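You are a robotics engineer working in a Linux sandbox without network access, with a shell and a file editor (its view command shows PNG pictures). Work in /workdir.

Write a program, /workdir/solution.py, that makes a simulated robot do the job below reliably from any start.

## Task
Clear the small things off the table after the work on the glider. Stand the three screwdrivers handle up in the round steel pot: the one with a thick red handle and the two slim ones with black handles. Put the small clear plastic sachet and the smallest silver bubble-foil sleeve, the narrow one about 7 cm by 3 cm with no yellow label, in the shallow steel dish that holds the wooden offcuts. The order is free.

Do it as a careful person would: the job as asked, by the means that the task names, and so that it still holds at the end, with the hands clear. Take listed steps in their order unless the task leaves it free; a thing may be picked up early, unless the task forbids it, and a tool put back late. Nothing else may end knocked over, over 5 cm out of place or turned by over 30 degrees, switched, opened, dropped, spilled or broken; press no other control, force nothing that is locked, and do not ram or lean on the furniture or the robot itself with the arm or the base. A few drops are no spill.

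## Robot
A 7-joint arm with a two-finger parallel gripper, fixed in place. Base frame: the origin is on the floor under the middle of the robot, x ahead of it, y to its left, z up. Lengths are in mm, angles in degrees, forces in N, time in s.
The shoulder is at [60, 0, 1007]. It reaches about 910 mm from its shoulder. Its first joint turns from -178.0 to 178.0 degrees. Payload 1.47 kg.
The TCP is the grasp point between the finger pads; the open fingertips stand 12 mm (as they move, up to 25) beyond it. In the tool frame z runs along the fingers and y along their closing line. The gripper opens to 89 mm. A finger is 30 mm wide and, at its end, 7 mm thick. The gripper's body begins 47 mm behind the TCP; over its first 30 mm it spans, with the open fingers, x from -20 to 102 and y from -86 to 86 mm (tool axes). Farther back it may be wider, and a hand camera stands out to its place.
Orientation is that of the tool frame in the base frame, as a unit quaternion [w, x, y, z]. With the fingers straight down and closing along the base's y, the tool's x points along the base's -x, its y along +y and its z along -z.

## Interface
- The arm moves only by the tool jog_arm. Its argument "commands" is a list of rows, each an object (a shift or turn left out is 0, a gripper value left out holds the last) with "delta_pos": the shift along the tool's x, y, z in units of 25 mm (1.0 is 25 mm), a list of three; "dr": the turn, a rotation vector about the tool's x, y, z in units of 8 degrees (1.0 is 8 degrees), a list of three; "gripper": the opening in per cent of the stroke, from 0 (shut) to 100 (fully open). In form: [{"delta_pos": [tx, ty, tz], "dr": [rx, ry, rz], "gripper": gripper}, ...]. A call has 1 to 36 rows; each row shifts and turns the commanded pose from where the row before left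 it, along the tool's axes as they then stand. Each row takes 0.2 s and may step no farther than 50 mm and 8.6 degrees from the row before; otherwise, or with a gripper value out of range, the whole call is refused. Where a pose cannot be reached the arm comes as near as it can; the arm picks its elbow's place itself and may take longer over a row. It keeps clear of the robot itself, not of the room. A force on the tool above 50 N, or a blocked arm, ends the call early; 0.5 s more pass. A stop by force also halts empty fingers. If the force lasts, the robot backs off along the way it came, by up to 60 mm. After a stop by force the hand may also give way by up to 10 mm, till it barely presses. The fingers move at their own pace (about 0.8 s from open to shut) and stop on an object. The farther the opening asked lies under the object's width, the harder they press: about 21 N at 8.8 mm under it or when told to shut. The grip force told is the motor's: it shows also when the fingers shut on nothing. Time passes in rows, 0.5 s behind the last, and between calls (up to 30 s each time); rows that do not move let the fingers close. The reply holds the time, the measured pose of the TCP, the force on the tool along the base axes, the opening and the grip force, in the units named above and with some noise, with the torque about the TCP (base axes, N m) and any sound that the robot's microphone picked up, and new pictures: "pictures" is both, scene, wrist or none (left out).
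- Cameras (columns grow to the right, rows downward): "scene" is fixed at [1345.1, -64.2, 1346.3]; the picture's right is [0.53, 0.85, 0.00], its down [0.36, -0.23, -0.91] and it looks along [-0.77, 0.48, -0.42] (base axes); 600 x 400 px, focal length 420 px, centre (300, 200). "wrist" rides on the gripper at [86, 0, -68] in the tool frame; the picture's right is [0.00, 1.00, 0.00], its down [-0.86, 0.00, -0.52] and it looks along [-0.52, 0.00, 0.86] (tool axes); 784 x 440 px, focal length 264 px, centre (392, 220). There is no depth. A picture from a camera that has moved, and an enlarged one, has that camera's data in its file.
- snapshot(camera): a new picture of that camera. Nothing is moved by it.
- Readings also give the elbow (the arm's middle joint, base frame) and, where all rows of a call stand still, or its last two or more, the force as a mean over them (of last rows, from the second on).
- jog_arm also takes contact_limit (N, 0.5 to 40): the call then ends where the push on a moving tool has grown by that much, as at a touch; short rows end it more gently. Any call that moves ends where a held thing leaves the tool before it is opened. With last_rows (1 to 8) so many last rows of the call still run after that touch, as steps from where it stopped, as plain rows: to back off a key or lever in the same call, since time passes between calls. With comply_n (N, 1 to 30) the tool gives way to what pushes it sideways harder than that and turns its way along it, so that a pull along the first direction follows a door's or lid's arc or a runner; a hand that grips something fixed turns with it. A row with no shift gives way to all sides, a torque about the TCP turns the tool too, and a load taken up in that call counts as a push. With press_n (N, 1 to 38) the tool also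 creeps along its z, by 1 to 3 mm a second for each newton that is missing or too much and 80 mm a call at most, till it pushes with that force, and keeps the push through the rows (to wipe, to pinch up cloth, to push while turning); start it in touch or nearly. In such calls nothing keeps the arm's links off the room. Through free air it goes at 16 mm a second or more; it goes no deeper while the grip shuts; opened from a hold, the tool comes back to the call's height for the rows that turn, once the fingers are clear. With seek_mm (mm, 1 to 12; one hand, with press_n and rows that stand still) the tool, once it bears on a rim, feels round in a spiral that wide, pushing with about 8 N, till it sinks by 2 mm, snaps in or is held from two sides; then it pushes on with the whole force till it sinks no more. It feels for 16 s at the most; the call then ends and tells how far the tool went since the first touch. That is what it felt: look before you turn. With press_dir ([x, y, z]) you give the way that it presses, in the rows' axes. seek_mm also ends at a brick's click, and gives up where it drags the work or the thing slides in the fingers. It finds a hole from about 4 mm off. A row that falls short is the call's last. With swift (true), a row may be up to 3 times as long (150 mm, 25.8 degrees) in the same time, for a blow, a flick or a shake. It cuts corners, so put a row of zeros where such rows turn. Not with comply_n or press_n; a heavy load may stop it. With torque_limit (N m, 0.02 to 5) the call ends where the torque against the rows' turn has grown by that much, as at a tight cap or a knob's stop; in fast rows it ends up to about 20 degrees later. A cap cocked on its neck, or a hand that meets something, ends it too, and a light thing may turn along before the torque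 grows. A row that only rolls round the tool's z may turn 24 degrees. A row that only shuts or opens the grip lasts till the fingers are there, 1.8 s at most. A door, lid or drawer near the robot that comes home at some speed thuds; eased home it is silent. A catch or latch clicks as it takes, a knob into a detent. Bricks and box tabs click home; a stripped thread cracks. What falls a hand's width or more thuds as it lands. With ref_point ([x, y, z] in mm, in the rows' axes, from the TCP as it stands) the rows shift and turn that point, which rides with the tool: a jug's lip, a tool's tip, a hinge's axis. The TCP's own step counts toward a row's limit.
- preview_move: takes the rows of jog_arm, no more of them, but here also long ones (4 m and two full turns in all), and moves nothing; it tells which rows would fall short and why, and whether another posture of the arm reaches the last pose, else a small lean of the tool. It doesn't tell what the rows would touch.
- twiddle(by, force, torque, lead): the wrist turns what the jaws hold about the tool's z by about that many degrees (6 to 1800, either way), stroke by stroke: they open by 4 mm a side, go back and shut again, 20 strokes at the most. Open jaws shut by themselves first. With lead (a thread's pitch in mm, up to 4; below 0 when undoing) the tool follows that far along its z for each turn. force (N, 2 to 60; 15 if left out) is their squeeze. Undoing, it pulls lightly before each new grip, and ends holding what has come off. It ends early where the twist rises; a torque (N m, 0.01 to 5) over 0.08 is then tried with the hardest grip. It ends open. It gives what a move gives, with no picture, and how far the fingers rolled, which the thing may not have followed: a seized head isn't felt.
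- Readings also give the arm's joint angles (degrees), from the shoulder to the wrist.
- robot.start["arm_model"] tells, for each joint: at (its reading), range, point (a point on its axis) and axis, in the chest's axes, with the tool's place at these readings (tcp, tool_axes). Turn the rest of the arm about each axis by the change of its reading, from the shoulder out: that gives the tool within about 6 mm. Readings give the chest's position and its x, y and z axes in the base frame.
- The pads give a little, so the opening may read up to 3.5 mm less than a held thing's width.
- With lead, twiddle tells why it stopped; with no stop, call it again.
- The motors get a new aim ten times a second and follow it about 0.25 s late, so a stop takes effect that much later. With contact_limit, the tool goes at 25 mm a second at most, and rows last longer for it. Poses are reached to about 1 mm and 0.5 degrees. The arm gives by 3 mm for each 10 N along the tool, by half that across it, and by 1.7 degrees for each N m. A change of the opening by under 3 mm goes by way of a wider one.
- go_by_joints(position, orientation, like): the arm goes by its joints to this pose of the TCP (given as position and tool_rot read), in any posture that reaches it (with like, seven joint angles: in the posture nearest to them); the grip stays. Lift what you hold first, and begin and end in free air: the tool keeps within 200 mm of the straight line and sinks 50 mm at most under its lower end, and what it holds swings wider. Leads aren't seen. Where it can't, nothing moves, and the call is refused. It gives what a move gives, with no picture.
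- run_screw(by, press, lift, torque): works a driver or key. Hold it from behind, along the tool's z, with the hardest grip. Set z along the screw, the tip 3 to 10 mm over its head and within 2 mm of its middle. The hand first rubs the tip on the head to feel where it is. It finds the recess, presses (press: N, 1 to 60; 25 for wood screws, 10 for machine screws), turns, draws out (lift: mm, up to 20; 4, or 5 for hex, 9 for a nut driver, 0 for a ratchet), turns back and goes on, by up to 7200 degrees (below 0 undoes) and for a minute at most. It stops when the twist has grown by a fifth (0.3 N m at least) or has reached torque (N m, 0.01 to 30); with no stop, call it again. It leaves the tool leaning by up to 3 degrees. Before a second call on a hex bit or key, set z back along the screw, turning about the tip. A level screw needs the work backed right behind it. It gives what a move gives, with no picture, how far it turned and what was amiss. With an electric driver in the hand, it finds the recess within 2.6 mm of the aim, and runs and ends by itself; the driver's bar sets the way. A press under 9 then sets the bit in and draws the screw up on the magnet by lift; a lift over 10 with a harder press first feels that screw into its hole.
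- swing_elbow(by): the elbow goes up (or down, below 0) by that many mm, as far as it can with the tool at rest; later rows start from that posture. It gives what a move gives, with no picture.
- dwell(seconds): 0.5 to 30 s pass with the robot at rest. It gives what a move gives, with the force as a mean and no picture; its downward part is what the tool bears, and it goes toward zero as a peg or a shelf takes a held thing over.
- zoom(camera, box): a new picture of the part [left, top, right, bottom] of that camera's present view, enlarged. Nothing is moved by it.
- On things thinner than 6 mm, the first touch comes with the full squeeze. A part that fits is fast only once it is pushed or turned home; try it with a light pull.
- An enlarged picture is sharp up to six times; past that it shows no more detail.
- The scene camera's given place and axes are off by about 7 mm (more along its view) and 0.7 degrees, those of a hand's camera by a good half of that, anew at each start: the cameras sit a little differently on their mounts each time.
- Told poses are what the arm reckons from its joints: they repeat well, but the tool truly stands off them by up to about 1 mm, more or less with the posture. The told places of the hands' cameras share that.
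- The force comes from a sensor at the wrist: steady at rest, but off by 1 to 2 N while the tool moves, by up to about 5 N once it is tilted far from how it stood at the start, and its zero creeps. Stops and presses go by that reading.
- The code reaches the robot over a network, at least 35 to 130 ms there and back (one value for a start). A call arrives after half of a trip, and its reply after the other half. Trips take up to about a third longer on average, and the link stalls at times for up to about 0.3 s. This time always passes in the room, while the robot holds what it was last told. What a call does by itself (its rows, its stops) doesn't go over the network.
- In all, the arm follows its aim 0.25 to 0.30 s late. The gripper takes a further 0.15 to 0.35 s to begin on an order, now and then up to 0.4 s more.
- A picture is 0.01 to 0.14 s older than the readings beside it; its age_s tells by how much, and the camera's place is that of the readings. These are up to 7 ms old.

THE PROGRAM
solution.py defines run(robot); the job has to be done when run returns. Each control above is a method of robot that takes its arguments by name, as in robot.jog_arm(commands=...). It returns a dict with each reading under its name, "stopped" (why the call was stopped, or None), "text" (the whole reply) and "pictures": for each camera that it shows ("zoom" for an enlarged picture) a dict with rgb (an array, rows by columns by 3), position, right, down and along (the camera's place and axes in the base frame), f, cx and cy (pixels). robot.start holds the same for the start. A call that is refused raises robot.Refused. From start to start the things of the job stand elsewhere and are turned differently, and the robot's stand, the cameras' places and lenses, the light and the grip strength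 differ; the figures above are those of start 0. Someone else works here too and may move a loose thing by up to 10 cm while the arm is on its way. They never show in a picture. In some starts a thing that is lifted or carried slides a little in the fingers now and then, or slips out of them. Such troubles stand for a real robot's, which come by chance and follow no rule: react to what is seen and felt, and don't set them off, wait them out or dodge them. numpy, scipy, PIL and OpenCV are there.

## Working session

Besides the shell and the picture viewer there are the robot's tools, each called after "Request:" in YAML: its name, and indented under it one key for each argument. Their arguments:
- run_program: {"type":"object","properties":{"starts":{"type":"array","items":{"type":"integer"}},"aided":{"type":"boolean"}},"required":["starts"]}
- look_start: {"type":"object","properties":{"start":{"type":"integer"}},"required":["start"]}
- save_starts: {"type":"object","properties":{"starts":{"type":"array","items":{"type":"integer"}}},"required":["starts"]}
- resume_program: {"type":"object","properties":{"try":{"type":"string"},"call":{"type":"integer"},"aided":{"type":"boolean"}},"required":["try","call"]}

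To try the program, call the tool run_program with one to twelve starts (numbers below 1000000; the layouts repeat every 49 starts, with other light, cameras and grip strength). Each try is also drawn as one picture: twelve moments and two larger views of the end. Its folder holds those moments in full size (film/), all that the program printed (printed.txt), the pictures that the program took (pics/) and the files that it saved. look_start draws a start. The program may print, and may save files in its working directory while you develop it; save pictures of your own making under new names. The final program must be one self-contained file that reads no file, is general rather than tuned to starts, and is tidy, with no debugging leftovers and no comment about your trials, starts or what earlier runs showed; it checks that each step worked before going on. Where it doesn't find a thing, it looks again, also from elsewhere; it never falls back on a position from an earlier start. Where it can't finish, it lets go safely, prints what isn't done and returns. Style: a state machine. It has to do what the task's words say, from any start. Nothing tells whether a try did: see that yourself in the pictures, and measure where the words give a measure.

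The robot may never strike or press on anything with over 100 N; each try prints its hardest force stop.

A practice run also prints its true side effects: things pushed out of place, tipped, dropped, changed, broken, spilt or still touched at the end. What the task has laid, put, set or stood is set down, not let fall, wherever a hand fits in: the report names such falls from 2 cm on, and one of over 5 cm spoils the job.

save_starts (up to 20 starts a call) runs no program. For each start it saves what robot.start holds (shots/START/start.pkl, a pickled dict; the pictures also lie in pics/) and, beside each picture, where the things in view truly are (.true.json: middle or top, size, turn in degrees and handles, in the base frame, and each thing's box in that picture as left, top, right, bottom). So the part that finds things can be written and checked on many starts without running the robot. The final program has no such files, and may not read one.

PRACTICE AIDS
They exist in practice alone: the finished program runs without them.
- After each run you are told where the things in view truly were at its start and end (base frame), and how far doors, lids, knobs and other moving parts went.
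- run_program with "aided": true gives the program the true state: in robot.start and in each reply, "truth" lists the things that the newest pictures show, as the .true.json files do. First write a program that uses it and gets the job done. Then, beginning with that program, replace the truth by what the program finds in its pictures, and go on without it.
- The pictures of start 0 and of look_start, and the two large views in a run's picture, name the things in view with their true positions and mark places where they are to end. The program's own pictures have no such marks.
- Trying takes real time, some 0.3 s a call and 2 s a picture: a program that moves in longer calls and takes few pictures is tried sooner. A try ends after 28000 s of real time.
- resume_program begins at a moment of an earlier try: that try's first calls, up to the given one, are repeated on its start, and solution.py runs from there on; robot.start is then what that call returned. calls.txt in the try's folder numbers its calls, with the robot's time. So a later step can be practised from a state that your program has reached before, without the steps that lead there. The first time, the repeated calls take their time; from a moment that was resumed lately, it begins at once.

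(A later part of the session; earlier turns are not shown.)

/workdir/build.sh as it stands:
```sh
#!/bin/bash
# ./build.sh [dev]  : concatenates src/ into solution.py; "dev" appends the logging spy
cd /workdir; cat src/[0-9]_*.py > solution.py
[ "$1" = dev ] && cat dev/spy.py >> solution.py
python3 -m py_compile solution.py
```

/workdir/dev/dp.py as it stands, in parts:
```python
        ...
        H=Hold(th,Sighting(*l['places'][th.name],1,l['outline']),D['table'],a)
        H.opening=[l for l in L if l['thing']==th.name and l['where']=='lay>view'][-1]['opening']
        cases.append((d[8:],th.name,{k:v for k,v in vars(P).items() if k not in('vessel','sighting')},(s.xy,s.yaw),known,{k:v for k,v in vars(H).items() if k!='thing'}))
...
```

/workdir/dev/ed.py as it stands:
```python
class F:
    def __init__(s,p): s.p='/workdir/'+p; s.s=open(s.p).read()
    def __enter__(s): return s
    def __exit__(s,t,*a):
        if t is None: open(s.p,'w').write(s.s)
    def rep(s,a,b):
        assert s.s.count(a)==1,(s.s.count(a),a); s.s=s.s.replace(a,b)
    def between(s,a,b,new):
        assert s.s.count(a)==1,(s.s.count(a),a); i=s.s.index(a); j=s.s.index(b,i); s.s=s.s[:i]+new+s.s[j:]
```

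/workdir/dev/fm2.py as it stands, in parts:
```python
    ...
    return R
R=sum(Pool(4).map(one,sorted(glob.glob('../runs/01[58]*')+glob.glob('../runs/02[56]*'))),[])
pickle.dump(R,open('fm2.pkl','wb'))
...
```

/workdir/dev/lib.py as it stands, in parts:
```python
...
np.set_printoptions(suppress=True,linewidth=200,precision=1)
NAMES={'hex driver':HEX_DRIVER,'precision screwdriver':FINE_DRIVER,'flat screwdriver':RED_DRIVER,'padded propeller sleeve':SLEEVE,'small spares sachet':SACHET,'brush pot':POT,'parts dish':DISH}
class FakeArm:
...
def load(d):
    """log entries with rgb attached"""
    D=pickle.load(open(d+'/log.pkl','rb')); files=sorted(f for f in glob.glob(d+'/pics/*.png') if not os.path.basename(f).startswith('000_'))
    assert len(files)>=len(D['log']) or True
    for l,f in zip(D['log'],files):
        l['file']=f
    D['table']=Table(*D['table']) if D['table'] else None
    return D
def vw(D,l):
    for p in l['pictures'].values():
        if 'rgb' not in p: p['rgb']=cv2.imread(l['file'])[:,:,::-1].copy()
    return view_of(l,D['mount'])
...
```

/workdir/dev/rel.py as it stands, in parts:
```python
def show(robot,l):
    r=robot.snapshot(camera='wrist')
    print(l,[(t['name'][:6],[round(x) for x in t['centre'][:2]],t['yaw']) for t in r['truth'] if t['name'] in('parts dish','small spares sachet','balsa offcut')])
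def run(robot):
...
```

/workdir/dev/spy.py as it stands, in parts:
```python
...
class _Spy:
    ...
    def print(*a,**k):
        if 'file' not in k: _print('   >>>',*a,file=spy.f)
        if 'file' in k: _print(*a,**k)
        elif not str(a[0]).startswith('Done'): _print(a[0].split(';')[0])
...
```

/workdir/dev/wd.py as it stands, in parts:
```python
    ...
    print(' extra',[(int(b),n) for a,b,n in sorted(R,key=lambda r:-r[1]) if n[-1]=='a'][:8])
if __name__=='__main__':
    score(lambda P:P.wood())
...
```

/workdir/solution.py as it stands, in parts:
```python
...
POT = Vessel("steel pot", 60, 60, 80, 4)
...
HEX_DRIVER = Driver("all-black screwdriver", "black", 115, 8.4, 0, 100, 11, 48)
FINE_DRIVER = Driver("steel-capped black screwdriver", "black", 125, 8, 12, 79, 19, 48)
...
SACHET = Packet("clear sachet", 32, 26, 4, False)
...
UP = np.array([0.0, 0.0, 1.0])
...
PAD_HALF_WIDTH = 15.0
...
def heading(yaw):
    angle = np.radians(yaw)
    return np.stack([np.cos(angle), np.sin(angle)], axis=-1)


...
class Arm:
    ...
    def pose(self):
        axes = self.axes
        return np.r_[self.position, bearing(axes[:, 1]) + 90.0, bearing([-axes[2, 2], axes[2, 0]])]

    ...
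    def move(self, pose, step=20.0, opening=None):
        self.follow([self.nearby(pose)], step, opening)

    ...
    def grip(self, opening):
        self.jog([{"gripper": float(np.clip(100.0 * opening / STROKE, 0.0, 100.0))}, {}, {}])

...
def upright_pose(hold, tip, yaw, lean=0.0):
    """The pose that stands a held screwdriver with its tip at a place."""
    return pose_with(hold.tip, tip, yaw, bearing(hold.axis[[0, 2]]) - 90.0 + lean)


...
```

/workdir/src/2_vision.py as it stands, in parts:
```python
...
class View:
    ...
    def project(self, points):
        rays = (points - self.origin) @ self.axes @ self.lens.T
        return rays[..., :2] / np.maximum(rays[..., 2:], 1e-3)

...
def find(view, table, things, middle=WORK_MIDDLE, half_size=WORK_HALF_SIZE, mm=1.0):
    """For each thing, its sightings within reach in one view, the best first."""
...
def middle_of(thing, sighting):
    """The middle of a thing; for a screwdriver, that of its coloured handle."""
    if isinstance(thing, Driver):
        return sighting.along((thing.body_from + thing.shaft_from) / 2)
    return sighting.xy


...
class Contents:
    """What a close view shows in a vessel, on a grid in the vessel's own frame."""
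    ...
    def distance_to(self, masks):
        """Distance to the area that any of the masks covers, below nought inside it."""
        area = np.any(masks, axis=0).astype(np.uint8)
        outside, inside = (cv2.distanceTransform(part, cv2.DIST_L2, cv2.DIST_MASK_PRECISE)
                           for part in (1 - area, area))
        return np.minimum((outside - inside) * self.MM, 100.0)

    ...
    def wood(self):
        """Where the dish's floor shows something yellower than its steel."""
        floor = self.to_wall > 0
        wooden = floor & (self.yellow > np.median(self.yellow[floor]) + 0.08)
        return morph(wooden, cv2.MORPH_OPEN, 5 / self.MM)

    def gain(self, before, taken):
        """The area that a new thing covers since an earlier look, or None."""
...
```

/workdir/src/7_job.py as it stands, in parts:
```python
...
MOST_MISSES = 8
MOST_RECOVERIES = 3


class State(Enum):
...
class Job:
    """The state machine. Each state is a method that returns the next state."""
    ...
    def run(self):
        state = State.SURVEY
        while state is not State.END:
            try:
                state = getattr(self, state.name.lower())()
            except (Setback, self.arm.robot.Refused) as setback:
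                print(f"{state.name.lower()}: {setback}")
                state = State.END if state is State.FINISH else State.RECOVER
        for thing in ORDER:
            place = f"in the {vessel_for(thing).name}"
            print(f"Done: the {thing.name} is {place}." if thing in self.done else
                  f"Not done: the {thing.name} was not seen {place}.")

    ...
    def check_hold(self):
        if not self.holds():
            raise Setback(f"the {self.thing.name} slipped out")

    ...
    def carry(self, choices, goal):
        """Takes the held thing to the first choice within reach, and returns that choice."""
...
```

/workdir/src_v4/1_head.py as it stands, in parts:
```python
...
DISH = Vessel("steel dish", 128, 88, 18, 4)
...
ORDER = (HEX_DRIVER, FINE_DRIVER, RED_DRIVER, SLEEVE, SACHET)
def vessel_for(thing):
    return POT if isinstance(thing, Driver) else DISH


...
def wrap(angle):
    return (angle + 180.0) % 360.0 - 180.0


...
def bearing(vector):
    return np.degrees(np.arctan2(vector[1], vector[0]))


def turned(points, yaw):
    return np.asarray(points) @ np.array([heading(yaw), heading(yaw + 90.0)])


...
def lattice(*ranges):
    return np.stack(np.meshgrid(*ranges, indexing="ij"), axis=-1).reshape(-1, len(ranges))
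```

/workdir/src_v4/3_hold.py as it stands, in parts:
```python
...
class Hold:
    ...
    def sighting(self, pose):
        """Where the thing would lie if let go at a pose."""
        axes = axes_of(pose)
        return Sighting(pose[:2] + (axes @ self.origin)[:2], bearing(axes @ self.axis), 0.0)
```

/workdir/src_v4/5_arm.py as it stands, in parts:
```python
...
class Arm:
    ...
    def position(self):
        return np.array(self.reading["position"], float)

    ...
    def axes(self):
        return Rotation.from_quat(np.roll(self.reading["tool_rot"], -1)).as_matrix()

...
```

View /workdir/dev/a.png

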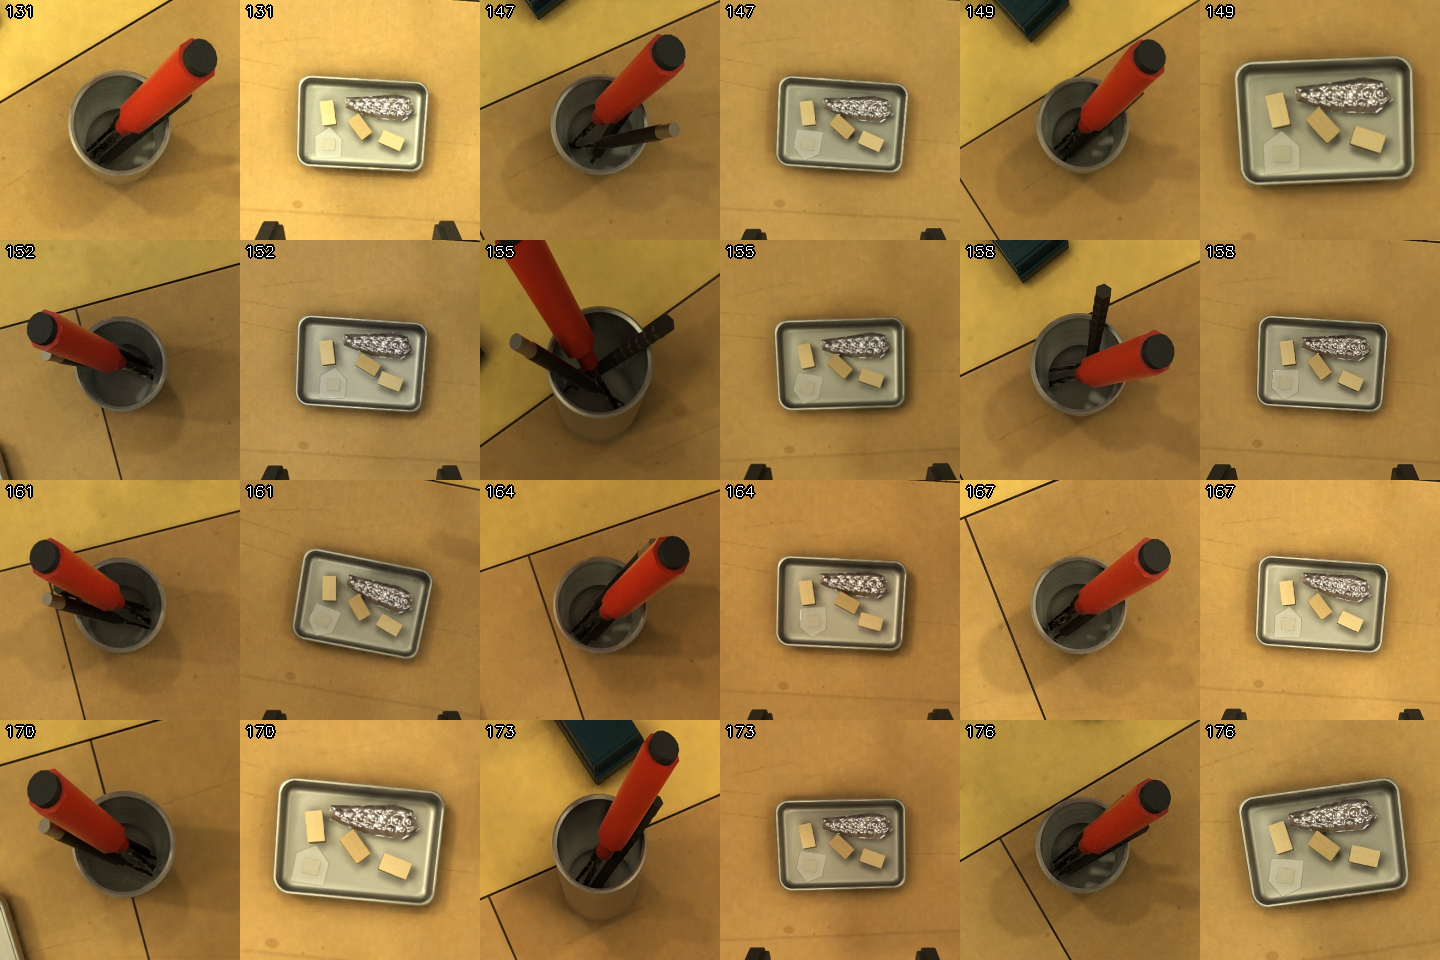

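```bash
cd /workdir/dev; cat > oc2.py <<'EOF'
from lib import *
import re
R=[]
for d in sorted(sum([glob.glob('../runs/'+p) for p in sys.argv[1:]],[])):
    D=pickle.load(open(d+'/log.pkl','rb')); L=D['log']
    def state(l):
        di=[t for t in l['truth'] if t['name']=='parts dish']; oc=[t for t in l['truth'] if t['name']=='balsa offcut']
        if not di or len(oc)<3: return None
        y=[k for k in di[0] if 'yaw' in k or 'turn' in k][0]; c=np.array(di[0]['centre'][:2]); a=di[0][y]
        return c,a,np.array(sorted([[*turned(np.array(t['centre'][:2])-c,-a),wrap(t[y]-a)] for t in oc]))
    prev=None; lay=None
    for l in L:
        if l['where'].startswith('lay>view'): lay=l
        if 'close' in l['where'] and state(l):
            s=state(l)
            if lay and prev and 'verify' in l['where']:
                A=FakeArm(lay); p=turned(A.position[:2]-prev[0],-prev[1]); yaw=wrap(2*(bearing(A.axes[:,1])-prev[1]))/2
                R.append((lay['thing'][-6:],d[8:].replace('_start','s'),p.round(),round(yaw),round(A.position[2]-829),A.opening,turned(s[0]-prev[0],-prev[1]).round(),(s[2]-prev[2]).round().astype(int)))
                lay=None
            prev=s
for k in ('sleeve','sachet'):
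    S=[r for r in R if r[0]==k]; print(k,len(S))
    for r in sorted(S,key=lambda r:-abs(r[7][:,2]).max())[:8 if k=='sleeve' else 34]: print(*r[1:7],*r[7])
EOF
python3 oc2.py '01[158]*' '025*' '029*'
```

```text
sleeve 58
025s98 [26. 21.] -90 7 24.5 [1. 5.] [ 0 -1  0] [ 0 -1  1] [ 0 -6 16]
015s75 [28. 19.] 82 6 24.3 [1. 4.] [-1  1  0] [-1 -1 -8] [ 0 -6 15]
018s62 [26. 19.] 82 6 24.5 [1. 5.] [0 0 0] [ -2  -3 -11] [ 0 -7 13]
018s63 [27. 20.] 82 6 24.3 [1. 4.] [-1  0  0] [-1 -1 -7] [-1 -4 13]
011s13 [34. 17.] 83 6 24.4 [1. 4.] [0 0 0] [ 0 -1  0] [-1 -7 12]
018s57 [27. 20.] 82 6 24.3 [1. 5.] [0 1 0] [-1 -1 -9] [ 0 -6 12]
015s58 [30. 19.] 82 6 24.5 [1. 4.] [0 1 0] [0 0 0] [-1 -5 10]
018s56 [27. 19.] 82 6 24.4 [1. 4.] [0 0 0] [-2 -2 -8] [ 0 -4 10]
sachet 58
018s50 [-34. -18.] 1 0 28.9 [-6. -1.] [1 1 0] [ 9  5 27] [ 1 -1  0]
029s164 [-34. -20.] 1 0 28.7 [-6. -1.] [-1  1  0] [ 9  4 26] [-1 -1 -1]
025s98 [-34. -20.] 0 0 28.7 [-6. -1.] [0 1 0] [ 6  5 24] [0 1 0]
029s152 [-33. -22.] -1 1 28.8 [-6. -1.] [0 1 0] [ 9  3 23] [-1  1  0]
011s13 [-34. -23.] 0 1 28.9 [-7. -1.] [1 0 0] [ 6  3 18] [1 0 0]
015s58 [-33. -23.] -7 1 28.8 [-6.  0.] [ 1 -1  0] [ 3  1 12] [ 0 -1  0]
029s147 [-35. -20.] -7 6 28.8 [-2. -1.] [1 1 0] [ 3  1 12] [0 0 0]
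015s51 [-33. -21.] -8 1 28.8 [-6.  0.] [0 0 0] [ 3  2 10] [0 0 0]
011s20 [-33. -23.] -7 0 28.8 [-5. -1.] [-1  0  0] [2 2 9] [0 0 0]
015s49 [-34. -18.] -15 6 28.7 [-4.  0.] [1 0 0] [2 1 7] [ 0 -1  0]
029s176 [-37. -19.] -15 6 28.9 [-5.  0.] [ 0 -1  0] [1 0 7] [ 0 -1  0]
018s60 [-33. -19.] -15 1 28.9 [-4.  0.] [ 0 -1  0] [1 1 6] [ 0 -1  0]
029s155 [-35. -21.] -14 6 28.8 [-4.  0.] [0 1 0] [1 0 6] [ 0 -1  0]
029s173 [-33. -19.] -15 6 28.8 [-3.  0.] [-1  1  0] [1 1 6] [-1 -1  0]
018s51 [-32. -23.] 0 2 28.8 [-3. -1.] [0 0 0] [4 3 5] [0 0 0]
011s15 [-34. -21.] 0 6 28.7 [-1. -1.] [0 1 0] [3 1 2] [1 1 0]
011s14 [-32. -24.] -7 0 28.9 [-1.  0.] [0 0 0] [ 1 -1 -1] [ 1 -1 -1]
011s16 [-33. -18.] 0 0 28.7 [-1.  0.] [0 0 0] [3 1 1] [0 0 0]
011s22 [-34. -23.] 0 2 28.8 [-2. -1.] [1 0 1] [0 1 1] [0 1 0]
011s27 [-36. -18.] 0 6 28.8 [-3.  0.] [1 0 0] [ 5  2 -1] [ 1 -1  0]
015s52 [-36. -22.] -1 6 28.8 [-1.  0.] [ 0 -1  0] [1 1 1] [0 1 1]
025s123 [-35. -22.] 1 0 28.8 [-4. -1.] [1 1 0] [1 1 1] [ 1 -1  0]
025s126 [-30. -23.] 0 1 28.9 [-1. -1.] [0 1 0] [1 1 1] [1 1 0]
025s131 [-37. -22.] -8 6 28.8 [-1. -1.] [1 0 1] [0 0 0] [0 1 0]
029s161 [-36. -20.] -15 6 28.8 [-1.  0.] [1 1 0] [0 0 0] [ 0  0 -1]
029s167 [-34. -22.] 1 0 28.8 [-3.  0.] [1 1 0] [1 1 1] [ 1 -1  0]
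029s170 [-37. -22.] -7 6 28.9 [-1.  0.] [0 0 0] [ 0  0 -1] [ 0  0 -1]
011s17 [-34. -21.] -15 4 28.8 [-1.  0.] [0 0 0] [0 0 0] [0 0 0]
011s23 [-35. -23.] 0 6 28.8 [0. 0.] [0 0 0] [0 0 0] [0 0 0]
011s24 [-30. -20.] 0 12 28.8 [0. 0.] [-1  0  0] [0 0 0] [0 0 0]
011s26 [-36. -20.] 0 6 28.8 [0. 0.] [0 0 0] [0 0 0] [0 0 0]
011s28 [-33. -23.] 0 1 28.8 [-2. -1.] [1 1 0] [1 1 0] [0 0 0]
015s30 [-41. -19.] -23 14 28.9 [0. 0.] [0 0 0] [0 0 0] [0 0 0]
015s33 [-35. -23.] -7 6 28.8 [0. 0.] [0 0 0] [0 0 0] [0 0 0]
```

```bash
cd /workdir/dev; cat > dq.py <<'EOF'
from lib import *
from multiprocessing import Pool
def grab(d):
    D=load(d); T=D['table']; out=[]; prev=None; first=None; taken=[]; laid=False
    for l in D['log']:
        di=[t for t in l['truth'] if t['name']=='parts dish']; oc=[t for t in l['truth'] if t['name']=='balsa offcut']
        if 'close' in l['where'] and di and len(oc)==3 and 'screw' not in l['thing']:
            v=vw(D,l); c=np.array(di[0]['centre'])
            if abs(v.project(c)[0]/v.rgb.shape[1]-.5)>.1: continue
            f=find(v,T,[DISH],c[:2],109.,0.5)[DISH]
            if not f: continue
            y=[k for k in di[0] if 'yaw' in k or 'turn' in k][0]; a=di[0][y]; f[0].yaw=a+wrap(2*(f[0].yaw-a))/2
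            C=Contents(v,T,DISH,f[0])
            if first is None: first=C
            elif 'verify' in l['where'] and not taken:
                g=C.gain(first,[]); taken=[] if g is None else [g]
            prev=(C,c[:2],a,np.array(sorted([[*turned(np.array(t['centre'][:2])-c[:2],-a),wrap(t[y]-a),*t['size'][:2]] for t in oc]))); laid=False
        if l['where'].startswith('lay>view') and prev and not laid:
            out.append((d[8:].replace('_start','s'),l['thing'],l['hold'],list(taken),*prev)); laid=True
    return out
if __name__=='__main__':
    R=sum(Pool(4).map(grab,sorted(glob.glob('../runs/01[58]*')+glob.glob('../runs/02[59]*'))),[]); pickle.dump(R,open('dq.pkl','wb')); print(len(R),R[0][-1])
EOF
python3 dq.py; cat > dr.py <<'EOF'
from lib import *
from multiprocessing import Pool
R=pickle.load(open('dq.pkl','rb'))
def choose(h,C,taken,W):
    to_wall=C.to_wall; to_things=C.distance_to([C.wood(),*taken]); edge=h['balls'][:,:2]*[1,-1]
    packet=np.vstack([edge,(edge+edge.mean(0))/2]); slid=np.vstack([edge+[6,0],edge-[6,0]])
    fingers,spread,sweep=(lattice(np.linspace(-1,1,7)*15,np.r_[s,-s]) for s in h['opening']/2+np.array([[0,5,9],[9,12,15],[12,17,22]]))
    places=lattice(np.arange(-45,46,1.5),np.arange(-27,28,1.5)); best=[(-1e9,)]*len(W)
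    def room(g,sh,yaw): return ndimage.map_coordinates(g,((places[:,None]+turned(sh,yaw)-C.corner)/C.MM).T[::-1],order=1,mode='nearest')
    for yaw in np.arange(0,360,7.5):
        M=np.array([room(g,s,yaw).min(0).clip(*l) for s,g,l in ((packet,np.minimum(to_things,to_wall+1),(-50,2.5)),(fingers,to_things,(-4,2)),(fingers,to_wall,(-12,1)),(slid,to_wall,(-50,1)),(spread,to_things,(-6,1)),(spread,to_wall,(-7,0)))]+[room(to_things,sweep,yaw).clip(-7,1).mean(0)])
        for k,w in enumerate(W):
            m=np.dot(w,M); i=m.argmax()
            if m[i]>best[k][0]: best[k]=(m[i],places[i],yaw,M[:,i])
    return best
W=eval(sys.argv[1])
def one(r):
    name,th,h,taken,C,c,a,oc=r; o=[]
    for m,p,yaw,M in choose(h,C,taken,W):
        p=turned(C.sighting.xy+turned(p,C.sighting.yaw)-c,-a); o.append([*p,wrap(2*(C.sighting.yaw+yaw-a+(90 if 'sach' in th else 0)))/2,*M])
    return o
O=np.array(Pool(4).map(one,R))
for th in ('sleeve','sachet'):
    S=O[[th in r[1] for r in R]]
    for k,w in enumerate(W):
        print(th,w,sorted(Counter((np.round(S[:,k,2]/7.5)*7.5).tolist()).items()),'mean',S[:,k].mean(0),'min',S[:,k,3:6].min(0))
EOF
python3 dr.py '[(3,1,.9,.5,.7,.1,0),(3,1,.9,.5,.7,.1,3),(3,1,.9,.5,0,.1,6),(3,1,.9,.5,0,0,10),(3,1,.9,.3,0,0,8),(3,1,.7,.3,0,0,6)]'
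```

```text
92 [[-35.4   9.9 -80.   24.   14. ]
 [ -2.1  -2.1 -50.   24.   14. ]
 [ 31.1 -14.1 -20.   24.   14. ]]multiprocessing.pool.RemoteTraceback: 
"""
Traceback (most recent call last):
  File "/workdir/dev/dr.py", line 19, in one
    for m,p,yaw,M in choose(h,C,taken,W):
                     ~~~~~~^^^^^^^^^^^^^
  File "/workdir/dev/dr.py", line 5, in choose
    to_wall=C.to_wall; to_things=C.distance_to([C.wood(),*taken]); edge=h['balls'][:,:2]*[1,-1]
                                                                        ~^^^^^^^^^
KeyError: 'balls'
"""

The above exception was the direct cause of the following exception:

Traceback (most recent call last):
  File "/workdir/dev/dr.py", line 22, in <module>
    O=np.array(Pool(4).map(one,R))
               ~~~~~~~~~~~^^^^^^^
KeyError: 'balls'
```

```bash
cd /workdir/dev; sed -i "s/^R=pickle.load(open('dq.pkl','rb'))/R=[r for r in pickle.load(open('dq.pkl','rb')) if 'balls' in r[2]]/" dr.py; python3 dr.py '[(3,1,.9,.5,.7,.1,0),(3,1,.9,.5,.7,.1,3),(3,1,.9,.5,0,.1,6),(3,1,.9,.5,0,0,10),(3,1,.9,.3,0,0,8),(3,1,.7,.3,0,0,6)]' 2>&1 | tail -14
```

```text
sleeve (3, 1, 0.9, 0.5, 0.7, 0.1, 0) [(-7.5, 2), (0.0, 32)] mean [26.2 22.2 -0.4  2.5  2.  -5.5  0.6 -1.  -7.   0.1] min [ 2.2  2.  -5.9]
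sleeve (3, 1, 0.9, 0.5, 0.7, 0.1, 3) [(0.0, 34)] mean [26.3 22.5  0.   2.5  2.  -5.8  0.7 -0.8 -7.   0.2] min [ 2.2  2.  -7.2]
sleeve (3, 1, 0.9, 0.5, 0, 0.1, 6) [(0.0, 34)] mean [26.1 22.5  0.   2.5  2.  -5.7  0.8 -1.1 -7.   0.2] min [ 2.4  1.9 -5.9]
sleeve (3, 1, 0.9, 0.5, 0, 0, 10) [(0.0, 34)] mean [27.  22.7  0.   2.4  2.  -5.9  0.7 -0.8 -7.   0.2] min [ 2.   1.9 -7.2]
sleeve (3, 1, 0.9, 0.3, 0, 0, 8) [(0.0, 34)] mean [26.9 22.5  0.   2.5  2.  -5.8  0.6 -1.  -7.   0.2] min [ 2.3  1.9 -7.2]
sleeve (3, 1, 0.7, 0.3, 0, 0, 6) [(0.0, 34)] mean [26.6 22.5  0.   2.5  2.  -5.7  0.7 -1.  -7.   0.2] min [ 2.4  1.9 -5.9]
sachet (3, 1, 0.9, 0.5, 0.7, 0.1, 0) [(-30.0, 1), (-22.5, 1), (-15.0, 3), (-7.5, 16), (0.0, 13)] mean [-34.7 -22.4  -6.4   1.8   2.   -2.1  -4.9  -1.2  -6.3   0.8] min [ 1.3  1.5 -8.8]
sachet (3, 1, 0.9, 0.5, 0.7, 0.1, 3) [(-30.0, 2), (-22.5, 1), (-15.0, 5), (-7.5, 25), (-0.0, 1)] mean [-35.1 -22.2 -10.1   1.9   2.   -3.3  -4.8  -0.3  -6.8   0.9] min [ 1.4  1.9 -8.8]
sachet (3, 1, 0.9, 0.5, 0, 0.1, 6) [(-7.5, 33), (0.0, 1)] mean [-22.4 -19.7  -7.3   2.5  -3.5   0.4  -2.   -4.9  -0.7   0.9] min [ 2.2 -4.  -2.5]
sachet (3, 1, 0.9, 0.5, 0, 0, 10) [(-22.5, 1), (-15.0, 1), (-7.5, 32)] mean [-23.9 -20.   -8.2   2.4  -2.8  -0.2  -2.3  -4.4  -1.4   0.9] min [ 2.2 -4.  -8.4]
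sachet (3, 1, 0.9, 0.3, 0, 0, 8) [(-15.0, 2), (-7.5, 31), (0.0, 1)] mean [-27.8 -21.   -7.7   2.3  -0.9  -1.   -3.4  -3.4  -3.3   0.9] min [ 1.7 -4.  -3.5]
sachet (3, 1, 0.7, 0.3, 0, 0, 6) [(-22.5, 1), (-15.0, 6), (-7.5, 26), (-0.0, 1)] mean [-32.6 -21.9  -9.    2.1   1.4  -2.5  -4.5  -1.9  -5.8   0.9] min [ 1.6 -4.  -8.4]
```

```bash
cd /workdir/dev; python3 dr.py '[(3,1,.9,.5,.7,0,3),(3,1,1,.5,.7,0,4),(3,1,1,.5,.7,0,6),(3,1,.9,.5,.5,0,5)]' 2>&1 | tail -14
```

```text
sleeve (3, 1, 0.9, 0.5, 0.7, 0, 3) [(0.0, 34)] mean [26.3 22.5  0.   2.5  2.  -5.8  0.7 -0.8 -7.   0.2] min [ 2.2  2.  -7.2]
sleeve (3, 1, 1, 0.5, 0.7, 0, 4) [(0.0, 34)] mean [26.5 22.5  0.   2.5  2.  -5.8  0.7 -0.8 -7.   0.2] min [ 2.   2.  -7.2]
sleeve (3, 1, 1, 0.5, 0.7, 0, 6) [(0.0, 34)] mean [26.6 22.6  0.   2.4  2.  -5.9  0.7 -0.7 -7.   0.2] min [ 2.   2.  -7.2]
sleeve (3, 1, 0.9, 0.5, 0.5, 0, 5) [(0.0, 34)] mean [26.6 22.6  0.   2.5  2.  -5.8  0.7 -0.8 -7.   0.2] min [ 2.   2.  -7.2]
sachet (3, 1, 0.9, 0.5, 0.7, 0, 3) [(-30.0, 2), (-22.5, 1), (-15.0, 6), (-7.5, 24), (-0.0, 1)] mean [-35.2 -22.1 -10.4   1.9   2.   -3.3  -4.8  -0.3  -6.8   0.9] min [ 1.4  1.9 -8.8]
sachet (3, 1, 1, 0.5, 0.7, 0, 4) [(-30.0, 2), (-22.5, 1), (-15.0, 6), (-7.5, 24), (-0.0, 1)] mean [-35.2 -22.1 -10.4   1.9   2.   -3.3  -4.8  -0.3  -6.8   0.9] min [ 1.4  1.9 -8.8]
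sachet (3, 1, 1, 0.5, 0.7, 0, 6) [(-30.0, 2), (-22.5, 2), (-15.0, 6), (-7.5, 24)] mean [-35.3 -22.1 -11.    1.9   2.   -3.5  -4.8  -0.1  -6.9   0.9] min [ 1.4  1.9 -8.8]
sachet (3, 1, 0.9, 0.5, 0.5, 0, 5) [(-30.0, 2), (-22.5, 1), (-15.0, 6), (-7.5, 24), (-0.0, 1)] mean [-34.7 -22.1 -10.4   1.9   2.   -3.2  -4.8  -0.7  -6.7   0.9] min [ 1.4  1.9 -8.8]
```

```bash
cd /workdir; cat > /tmp/e.py <<'EOF'
import sys; sys.path.insert(0,'dev')
from ed import F
with F('src/2_vision.py') as f:
    f.between('''    def room(self, distances''','''    def wood(self)''','''    def under(self, shape, places, distances):
        """The distances under a shape's points, with a column for each place where it is put."""
        cells = (places[:, None] + shape - self.corner) / self.MM
        return ndimage.map_coordinates(distances, cells.T[::-1], order=1, mode="nearest")

''')
with F('src/6_plans.py') as f:
    f.between('''    fingers, spread = (lattice''','''        xy = dish.xy + turned(places''','''    fingers, spread, sweep = (
        lattice(np.linspace(-1, 1, 7) * PAD_HALF_WIDTH, np.r_[sides, -sides])
        for sides in hold.opening / 2 + np.array([[0, 5, 9], [9, 12, 15], [12, 17, 22]]))
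    wishes = ((3.0, np.min, packet, np.minimum(to_things, to_wall + 1).clip(-50.0, 2.5)),
              (1.0, np.min, fingers, to_things.clip(-4.0, 2.0)),
              (1.0, np.min, fingers, to_wall.clip(-12.0, 1.0)),
              (0.5, np.min, slid, to_wall.clip(-50.0, 1.0)),
              (0.7, np.min, spread, to_things.clip(-6.0, 1.0)),
              (6.0, np.mean, sweep, to_things.clip(-7.0, 1.0)))
    places = lattice(np.arange(-45, 46, 1.5), np.arange(-27, 28, 1.5))
    ranked = []
    for yaw in np.arange(0.0, 360.0, 7.5):
        merits = sum(weight * pooled(contents.under(turned(shape, yaw), places, gaps), axis=0)
                     for weight, pooled, shape, gaps in wishes)
''')
EOF
python3 /tmp/e.py; awk 'length>100{print FILENAME": "FNR}' src/*; cat dev/only_packets.py; ./build.sh dev; cat dev/only_packets.py >> solution.py; python3 -m py_compile solution.py
```

```text
ORDER=(SLEEVE,SACHET)
_i=Job.__init__
def _n(s,r): _i(s,r); s.lifted.add(SLEEVE)
Job.__init__=_n
```

Request:
run_program:
  starts: [50,164,98,152,13]
  aided: true

```text
start 50: the program ran to its end; ended at 133 s after 87 calls; force stops 0; side effects: none; picture: runs/030_start50/film.png
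truly, at the start (base frame, mm): hex driver middle [554.0, 441.0, 804.0], turned -151.0 degrees; brush pot middle [617.0, 135.0, 840.0], turned -115.0 degrees; foam model stand middle [726.0, 638.0, 943.0], turned -45.0 degrees; precision screwdriver middle [701.0, -24.0, 804.0], turned -171.0 degrees; flat screwdriver middle [457.0, 6.0, 809.0], turned -101.0 degrees; padded propeller sleeve middle [244.0, 546.0, 804.0], turned 111.0 degrees; parts dish middle [360.0, 347.0, 809.0], turned -45.0 degrees; starboard aileron middle [747.0, 452.0, 1086.0], turned to 5.5 degrees (shut -18.0, open 18.0); balsa offcut middle [373.0, 315.0, 810.0], turned -65.0 degrees; balsa offcut middle [358.0, 347.0, 810.0], turned -95.0 degrees; starboard pushrod middle [649.0, 564.0, 1093.0], slid to -0.7 (shut -3.0, open 3.0); balsa offcut middle [343.0, 378.0, 810.0], turned -125.0 degrees; port servo lead middle [675.0, 570.0, 1096.0]; starboard servo lead middle [689.0, 565.0, 1093.0]; starboard servo horn middle [669.0, 581.0, 1101.0], turned to -5.5 degrees (shut -25.0, open 25.0); carbon glider wing middle [650.0, 579.0, 1095.0], turned -45.0 degrees
truly, at the end (base frame, mm): hex driver middle [554.0, 441.0, 804.0], turned -151.0 degrees; brush pot middle [617.0, 135.0, 840.0], turned -115.0 degrees; foam model stand middle [726.0, 638.0, 943.0], turned -45.0 degrees; precision screwdriver middle [701.0, -24.0, 804.0], turned -171.0 degrees; flat screwdriver middle [457.0, 6.0, 809.0], turned -101.0 degrees; padded propeller sleeve middle [385.0, 358.0, 808.0], turned 115.0 degrees; parts dish middle [358.0, 353.0, 809.0], turned -46.0 degrees; small spares sachet middle [327.0, 360.0, 806.0], turned -109.0 degrees; balsa offcut middle [370.0, 321.0, 810.0], turned -66.0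 degrees; balsa offcut middle [359.0, 351.0, 810.0], turned -81.0 degrees; balsa offcut middle [342.0, 384.0, 810.0], turned -123.0 degrees; port aileron middle [524.0, 679.0, 1086.0], turned to 0.0 degrees (shut -18.0, open 18.0); carbon glider wing middle [650.0, 579.0, 1095.0], turned -45.0 degrees
truly, parts that move: starboard aileron turns from -18 (shut) to 18 (open) degrees: 5.5 at the start, 5.5 to 5.5 on the way, 5.5 at the end; starboard pushrod slides from -3 (shut) to 3 (open) mm: -0.7 at the start, -0.7 to -0.7 on the way, -0.7 at the end; starboard servo horn turns from -25 (shut) to 25 (open) degrees: -5.5 at the start, -5.5 to -5.5 on the way, -5.5 at the end; port aileron turns from -18 (shut) to 18 (open) degrees: 0 at the start, 0 to 0 on the way, 0 at the end; servo tester knob turns from -70 (shut) to 70 (open) degrees: 0 at the start, 0 to 0 on the way, 0 at the end

start 164: the program ran to its end; ended at 145 s after 90 calls; force stops 0; side effects: none; picture: runs/030_start164/film.png
truly, at the start (base frame, mm): hex driver middle [554.0, 441.0, 804.0], turned -151.0 degrees; brush pot middle [550.0, 252.0, 840.0], turned 66.0 degrees; foam model stand middle [726.0, 638.0, 943.0], turned -45.0 degrees; precision screwdriver middle [559.0, 33.0, 804.0], turned 116.0 degrees; flat screwdriver middle [260.0, 238.0, 809.0], turned -53.0 degrees; padded propeller sleeve middle [380.0, 471.0, 804.0], turned -76.0 degrees; parts dish middle [361.0, 346.0, 809.0], turned -45.0 degrees; small spares sachet middle [248.0, 413.0, 802.0], turned -21.0 degrees; balsa offcut middle [343.0, 378.0, 810.0], turned -125.0 degrees; balsa offcut middle [358.0, 346.0, 810.0], turned -95.0 degrees; balsa offcut middle [373.0, 315.0, 810.0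], turned -65.0 degrees
truly, at the end (base frame, mm): hex driver middle [554.0, 441.0, 804.0], turned -151.0 degrees; brush pot middle [550.0, 252.0, 840.0], turned 66.0 degrees; foam model stand middle [726.0, 638.0, 943.0], turned -45.0 degrees; precision screwdriver middle [559.0, 33.0, 804.0], turned 116.0 degrees; flat screwdriver middle [260.0, 238.0, 809.0], turned -53.0 degrees; padded propeller sleeve middle [387.0, 355.0, 808.0], turned 119.0 degrees; parts dish middle [361.0, 348.0, 809.0], turned -45.0 degrees; small spares sachet middle [325.0, 359.0, 806.0], turned -110.0 degrees; balsa offcut middle [373.0, 317.0, 810.0], turned -65.0 degrees; balsa offcut middle [358.0, 348.0, 810.0], turned -95.0 degrees; balsa offcut middle [343.0, 380.0, 810.0], turned -125.0 degrees; port aileron middle [524.0, 679.0, 1086.0], turned to 0.0 degrees (shut -18.0, open 18.0); carbon glider wing middle [650.0, 579.0, 1095.0], turned -45.0 degrees
truly, parts that move: port aileron turns from -18 (shut) to 18 (open) degrees: 0 at the start, 0 to 0 on the way, 0 at the end; starboard aileron turns from -18 (shut) to 18 (open) degrees: 5.5 at the start, 5.5 to 5.5 on the way, 5.5 at the end

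start 98: the program ran to its end; ended at 172 s after 111 calls; force stops 0; side effects: none; picture: runs/030_start98/film.png
truly, at the start (base frame, mm): hex driver middle [589.0, 476.0, 804.0], turned -151.0 degrees; brush pot middle [650.0, 234.0, 840.0], turned 22.0 degrees; foam model stand middle [761.0, 674.0, 943.0], turned -45.0 degrees; precision screwdriver middle [588.0, -24.0, 804.0], turned 39.0 degrees; flat screwdriver middle [487.0, 70.0, 809.0], turned 88.0 degrees; padded propeller sleeve middle [280.0, 583.0, 804.0], turned 69.0 degrees; parts dish middle [396.0, 382.0, 809.0], turned -45.0 degrees; balsa offcut middle [408.0, 350.0, 810.0], turned -65.0 degrees
truly, at the end (base frame, mm): hex driver middle [589.0, 476.0, 804.0], turned -151.0 degrees; brush pot middle [650.0, 234.0, 840.0], turned 22.0 degrees; foam model stand middle [761.0, 674.0, 943.0], turned -45.0 degrees; precision screwdriver middle [588.0, -24.0, 804.0], turned 39.0 degrees; flat screwdriver middle [487.0, 70.0, 809.0], turned 88.0 degrees; padded propeller sleeve middle [424.0, 388.0, 808.0], turned 118.0 degrees; parts dish middle [395.0, 384.0, 809.0], turned -45.0 degrees; small spares sachet middle [362.0, 394.0, 806.0], turned -110.0 degrees; balsa offcut middle [407.0, 353.0, 810.0], turned -65.0 degrees; balsa offcut middle [393.0, 384.0, 810.0], turned -95.0 degrees; balsa offcut middle [378.0, 416.0, 810.0], turned -125.0 degrees
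truly, parts that move: starboard aileron turns from -18 (shut) to 18 (open) degrees: 5.5 at the start, 5.5 to 5.5 on the way, 5.5 at the end; port aileron turns from -18 (shut) to 18 (open) degrees: 0 at the start, 0 to 0 on the way, 0 at the end
grasp: the clear sachet slipped out

start 152: the program ran to its end; ended at 134 s after 87 calls; force stops 0; side effects: none; picture: runs/030_start152/film.png
truly, at the start (base frame, mm): hex driver middle [589.0, 476.0, 804.0], turned -151.0 degrees; brush pot middle [575.0, 301.0, 840.0], turned -96.0 degrees; foam model stand middle [761.0, 674.0, 943.0], turned -45.0 degrees; precision screwdriver middle [567.0, 139.0, 804.0], turned -59.0 degrees; flat screwdriver middle [332.0, 172.0, 809.0], turned 172.0 degrees; padded propeller sleeve middle [379.0, 560.0, 804.0], turned -131.0 degrees; parts dish middle [396.0, 382.0, 809.0], turned -45.0 degrees; small spares sachet middle [171.0, 489.0, 802.0], turned 48.0 degrees; balsa offcut middle [408.0, 350.0, 810.0], turned -65.0 degrees; balsa offcut middle [393.0, 382.0, 810.0], turned -95.0 degrees; balsa offcut middle [378.0, 414.0, 810.0], turned -125.0 degrees
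truly, at the end (base frame, mm): hex driver middle [589.0, 476.0, 804.0], turned -151.0 degrees; brush pot middle [575.0, 301.0, 840.0], turned -96.0 degrees; foam model stand middle [761.0, 674.0, 943.0], turned -45.0 degrees; precision screwdriver middle [567.0, 139.0, 804.0], turned -59.0 degrees; flat screwdriver middle [332.0, 172.0, 809.0], turned 172.0 degrees; padded propeller sleeve middle [426.0, 392.0, 808.0], turned 119.0 degrees; parts dish middle [400.0, 386.0, 809.0], turned -43.0 degrees; small spares sachet middle [360.0, 391.0, 806.0], turned 79.0 degrees; balsa offcut middle [411.0, 351.0, 810.0], turned -48.0 degrees; balsa offcut middle [397.0, 386.0, 810.0], turned -94.0 degrees; balsa offcut middle [381.0, 417.0, 810.0], turned -123.0 degrees
truly, parts that move: starboard aileron turns from -18 (shut) to 18 (open) degrees: 5.5 at the start, 5.5 to 5.5 on the way, 5.5 at the end; port aileron turns from -18 (shut) to 18 (open) degrees: 0 at the start, 0 to 0 on the way, 0 at the end; second folding propeller half turns from 0 (shut) to 85 (open) degrees: -0 at the start, -0 to -0 on the way, -0 at the end

start 13: the program ran to its end; ended at 130 s after 87 calls; force stops 0; side effects: none; picture: runs/030_start13/film.png
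truly, at the start (base frame, mm): hex driver middle [654.0, -80.0, 804.0], turned 164.0 degrees; brush pot middle [563.0, -287.0, 840.0], turned -165.0 degrees; foam model stand middle [915.0, -62.0, 943.0], turned -90.0 degrees; precision screwdriver middle [293.0, -286.0, 804.0], turned -113.0 degrees; flat screwdriver middle [285.0, -418.0, 809.0], turned -10.0 degrees; padded propeller sleeve middle [536.0, 188.0, 804.0], turned 74.0 degrees; parts dish middle [450.0, -10.0, 809.0], turned -90.0 degrees; small spares sachet middle [373.0, 218.0, 802.0], turned 88.0 degrees; balsa offcut middle [436.0, -41.0, 810.0], turned -110.0 degrees; balsa offcut middle [448.0, -8.0, 810.0], turned -140.0 degrees; balsa offcut middle [460.0, 25.0, 810.0], turned -170.0 degrees
truly, at the end (base frame, mm): hex driver middle [654.0, -80.0, 804.0], turned 164.0 degrees; brush pot middle [563.0, -287.0, 840.0], turned -165.0 degrees; foam model stand middle [915.0, -62.0, 943.0], turned -90.0 degrees; precision screwdriver middle [293.0, -286.0, 804.0], turned -113.0 degrees; flat screwdriver middle [285.0, -418.0, 809.0], turned -10.0 degrees; padded propeller sleeve middle [479.0, -29.0, 808.0], turned 75.0 degrees; parts dish middle [456.0, -11.0, 809.0], turned -88.0 degrees; small spares sachet middle [435.0, 28.0, 806.0], turned -165.0 degrees; balsa offcut middle [451.0, -7.0, 810.0], turned -151.0 degrees; balsa offcut middle [465.0, 24.0, 810.0], turned -168.0 degrees; balsa offcut middle [438.0, -43.0, 810.0], turned -91.0 degrees; port aileron middle [801.0, 109.0, 1086.0], turned to 0.0 degrees (shut -18.0, open 18.0); carbon glider wing middle [819.0, -50.0, 1095.0], turned -90.0 degrees; starboard aileron middle [798.0, -208.0, 1086.0], turned to 5.5 degrees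 (shut -18.0, open 18.0); padded wing sleeve middle [716.0, -24.0, 806.0], turned -90.0 degrees; padded tail sleeve middle [735.0, 112.0, 805.0], turned -90.0 degrees
truly, parts that move: starboard aileron turns from -18 (shut) to 18 (open) degrees: 5.5 at the start, 5.5 to 5.5 on the way, 5.5 at the end; port aileron turns from -18 (shut) to 18 (open) degrees: 0 at the start, 0 to 0 on the way, 0 at the end; servo tester knob turns from -70 (shut) to 70 (open) degrees: 0 at the start, 0 to 0 on the way, 0 at the end
```

```bash
cd /workdir/dev; cat > fm3.py <<'EOF'
from lib import *
from multiprocessing import Pool
def one(d):
    cv2.setNumThreads(1)
    R=[]; D=load(d); T=D['table']; n=0
    for l in D['log']:
        if not l['where'].startswith('verify'): continue
        th=[t for t in ORDER if t.name==l['thing']][0]; V=vessel_for(th)
        if V.name not in l['places']: continue
        xy=l['places'][V.name][0]; v=vw(D,l); n+=1
        for s in find(v,T,[th],xy,260.,0.7)[th]:
            if s.score>.35: R.append((d[8:],l['n'],l['where'][-10:],th.name[:5],round(s.score,2),bool(s.sure),int(np.linalg.norm(middle_of(th,s)-xy))))
    return n,R
O=Pool(4).map(one,sorted(glob.glob('../runs/01[58]*')+glob.glob('../runs/02[59]*')))
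print(sum(o[0] for o in O)); [print(r) for o in O for r in o[1]]
EOF
python3 fm3.py | head -30
```

```text
460
('025_start126', 105, 'spect>view', 'steel', 0.38, False, 27)
```

```bash
cd /workdir; python3 - <<'EOF'
import sys; sys.path.insert(0,'dev')
from ed import F
with F('src/7_job.py') as f:
    f.rep('''            except (Setback, self.arm.robot.Refused) as setback:
''','''            except (Setback, self.arm.robot.Refused, *UNUSABLE_PICTURE) as setback:
''')
    f.rep('''MOST_RECOVERIES = 3
''','''MOST_RECOVERIES = 3
UNUSABLE_PICTURE = (ValueError, IndexError, cv2.error)
''')
EOF
cat > dev/inj.py <<'EOF'

# ======== development: staged mishaps
_once=set()
def _first(k):
    if k in _once: return False
    _once.add(k); print('inject',k); return True
_st,_lay,_lt=Job.stand,Job.lay,Job.lower_tip
def _rng(s): return np.random.default_rng(int(abs(s.mount[0])*1e4)+len(_once))
def _stand(s):
    if s.thing is HEX_DRIVER and _first('pot'): s.places[POT].xy=s.places[POT].xy+heading(_rng(s).uniform(180,360))*_rng(s).uniform(45,90)
    return _st(s)
def _lower(s,spot,height,yaw):
    if s.thing is FINE_DRIVER and _first('drop in pot'):
        s.arm.move(upright_pose(s.hold,spot+UP*height,yaw),15.); s.arm.move(upright_pose(s.hold,spot+UP*60,yaw),8.); s.arm.grip(20); s.check_hold()
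    return _lt(s,spot,height,yaw)
def _l(s):
    if s.thing is SACHET and _first('dish'): s.places[DISH].xy=s.places[DISH].xy+heading(_rng(s).uniform(90,270))*60
    elif _first('drop'+s.thing.name):
        d=s.places[DISH]; v=s.arm.position[:2]-d.xy; l=np.abs(turned(v,-d.yaw))/[64,44]
        p=np.r_[d.xy+v/l.max()*_rng(s).uniform(.7,1.15),885,s.arm.pose[3],0]
        s.carry([[p]],'x'); s.arm.grip(45); s.check_hold()
    return _lay(s)
Job.stand,Job.lay,Job.lower_tip=_stand,_l,_lower
EOF
./build.sh dev; cat dev/inj.py >> solution.py; python3 -m py_compile solution.py
```

```text
(no output)
```

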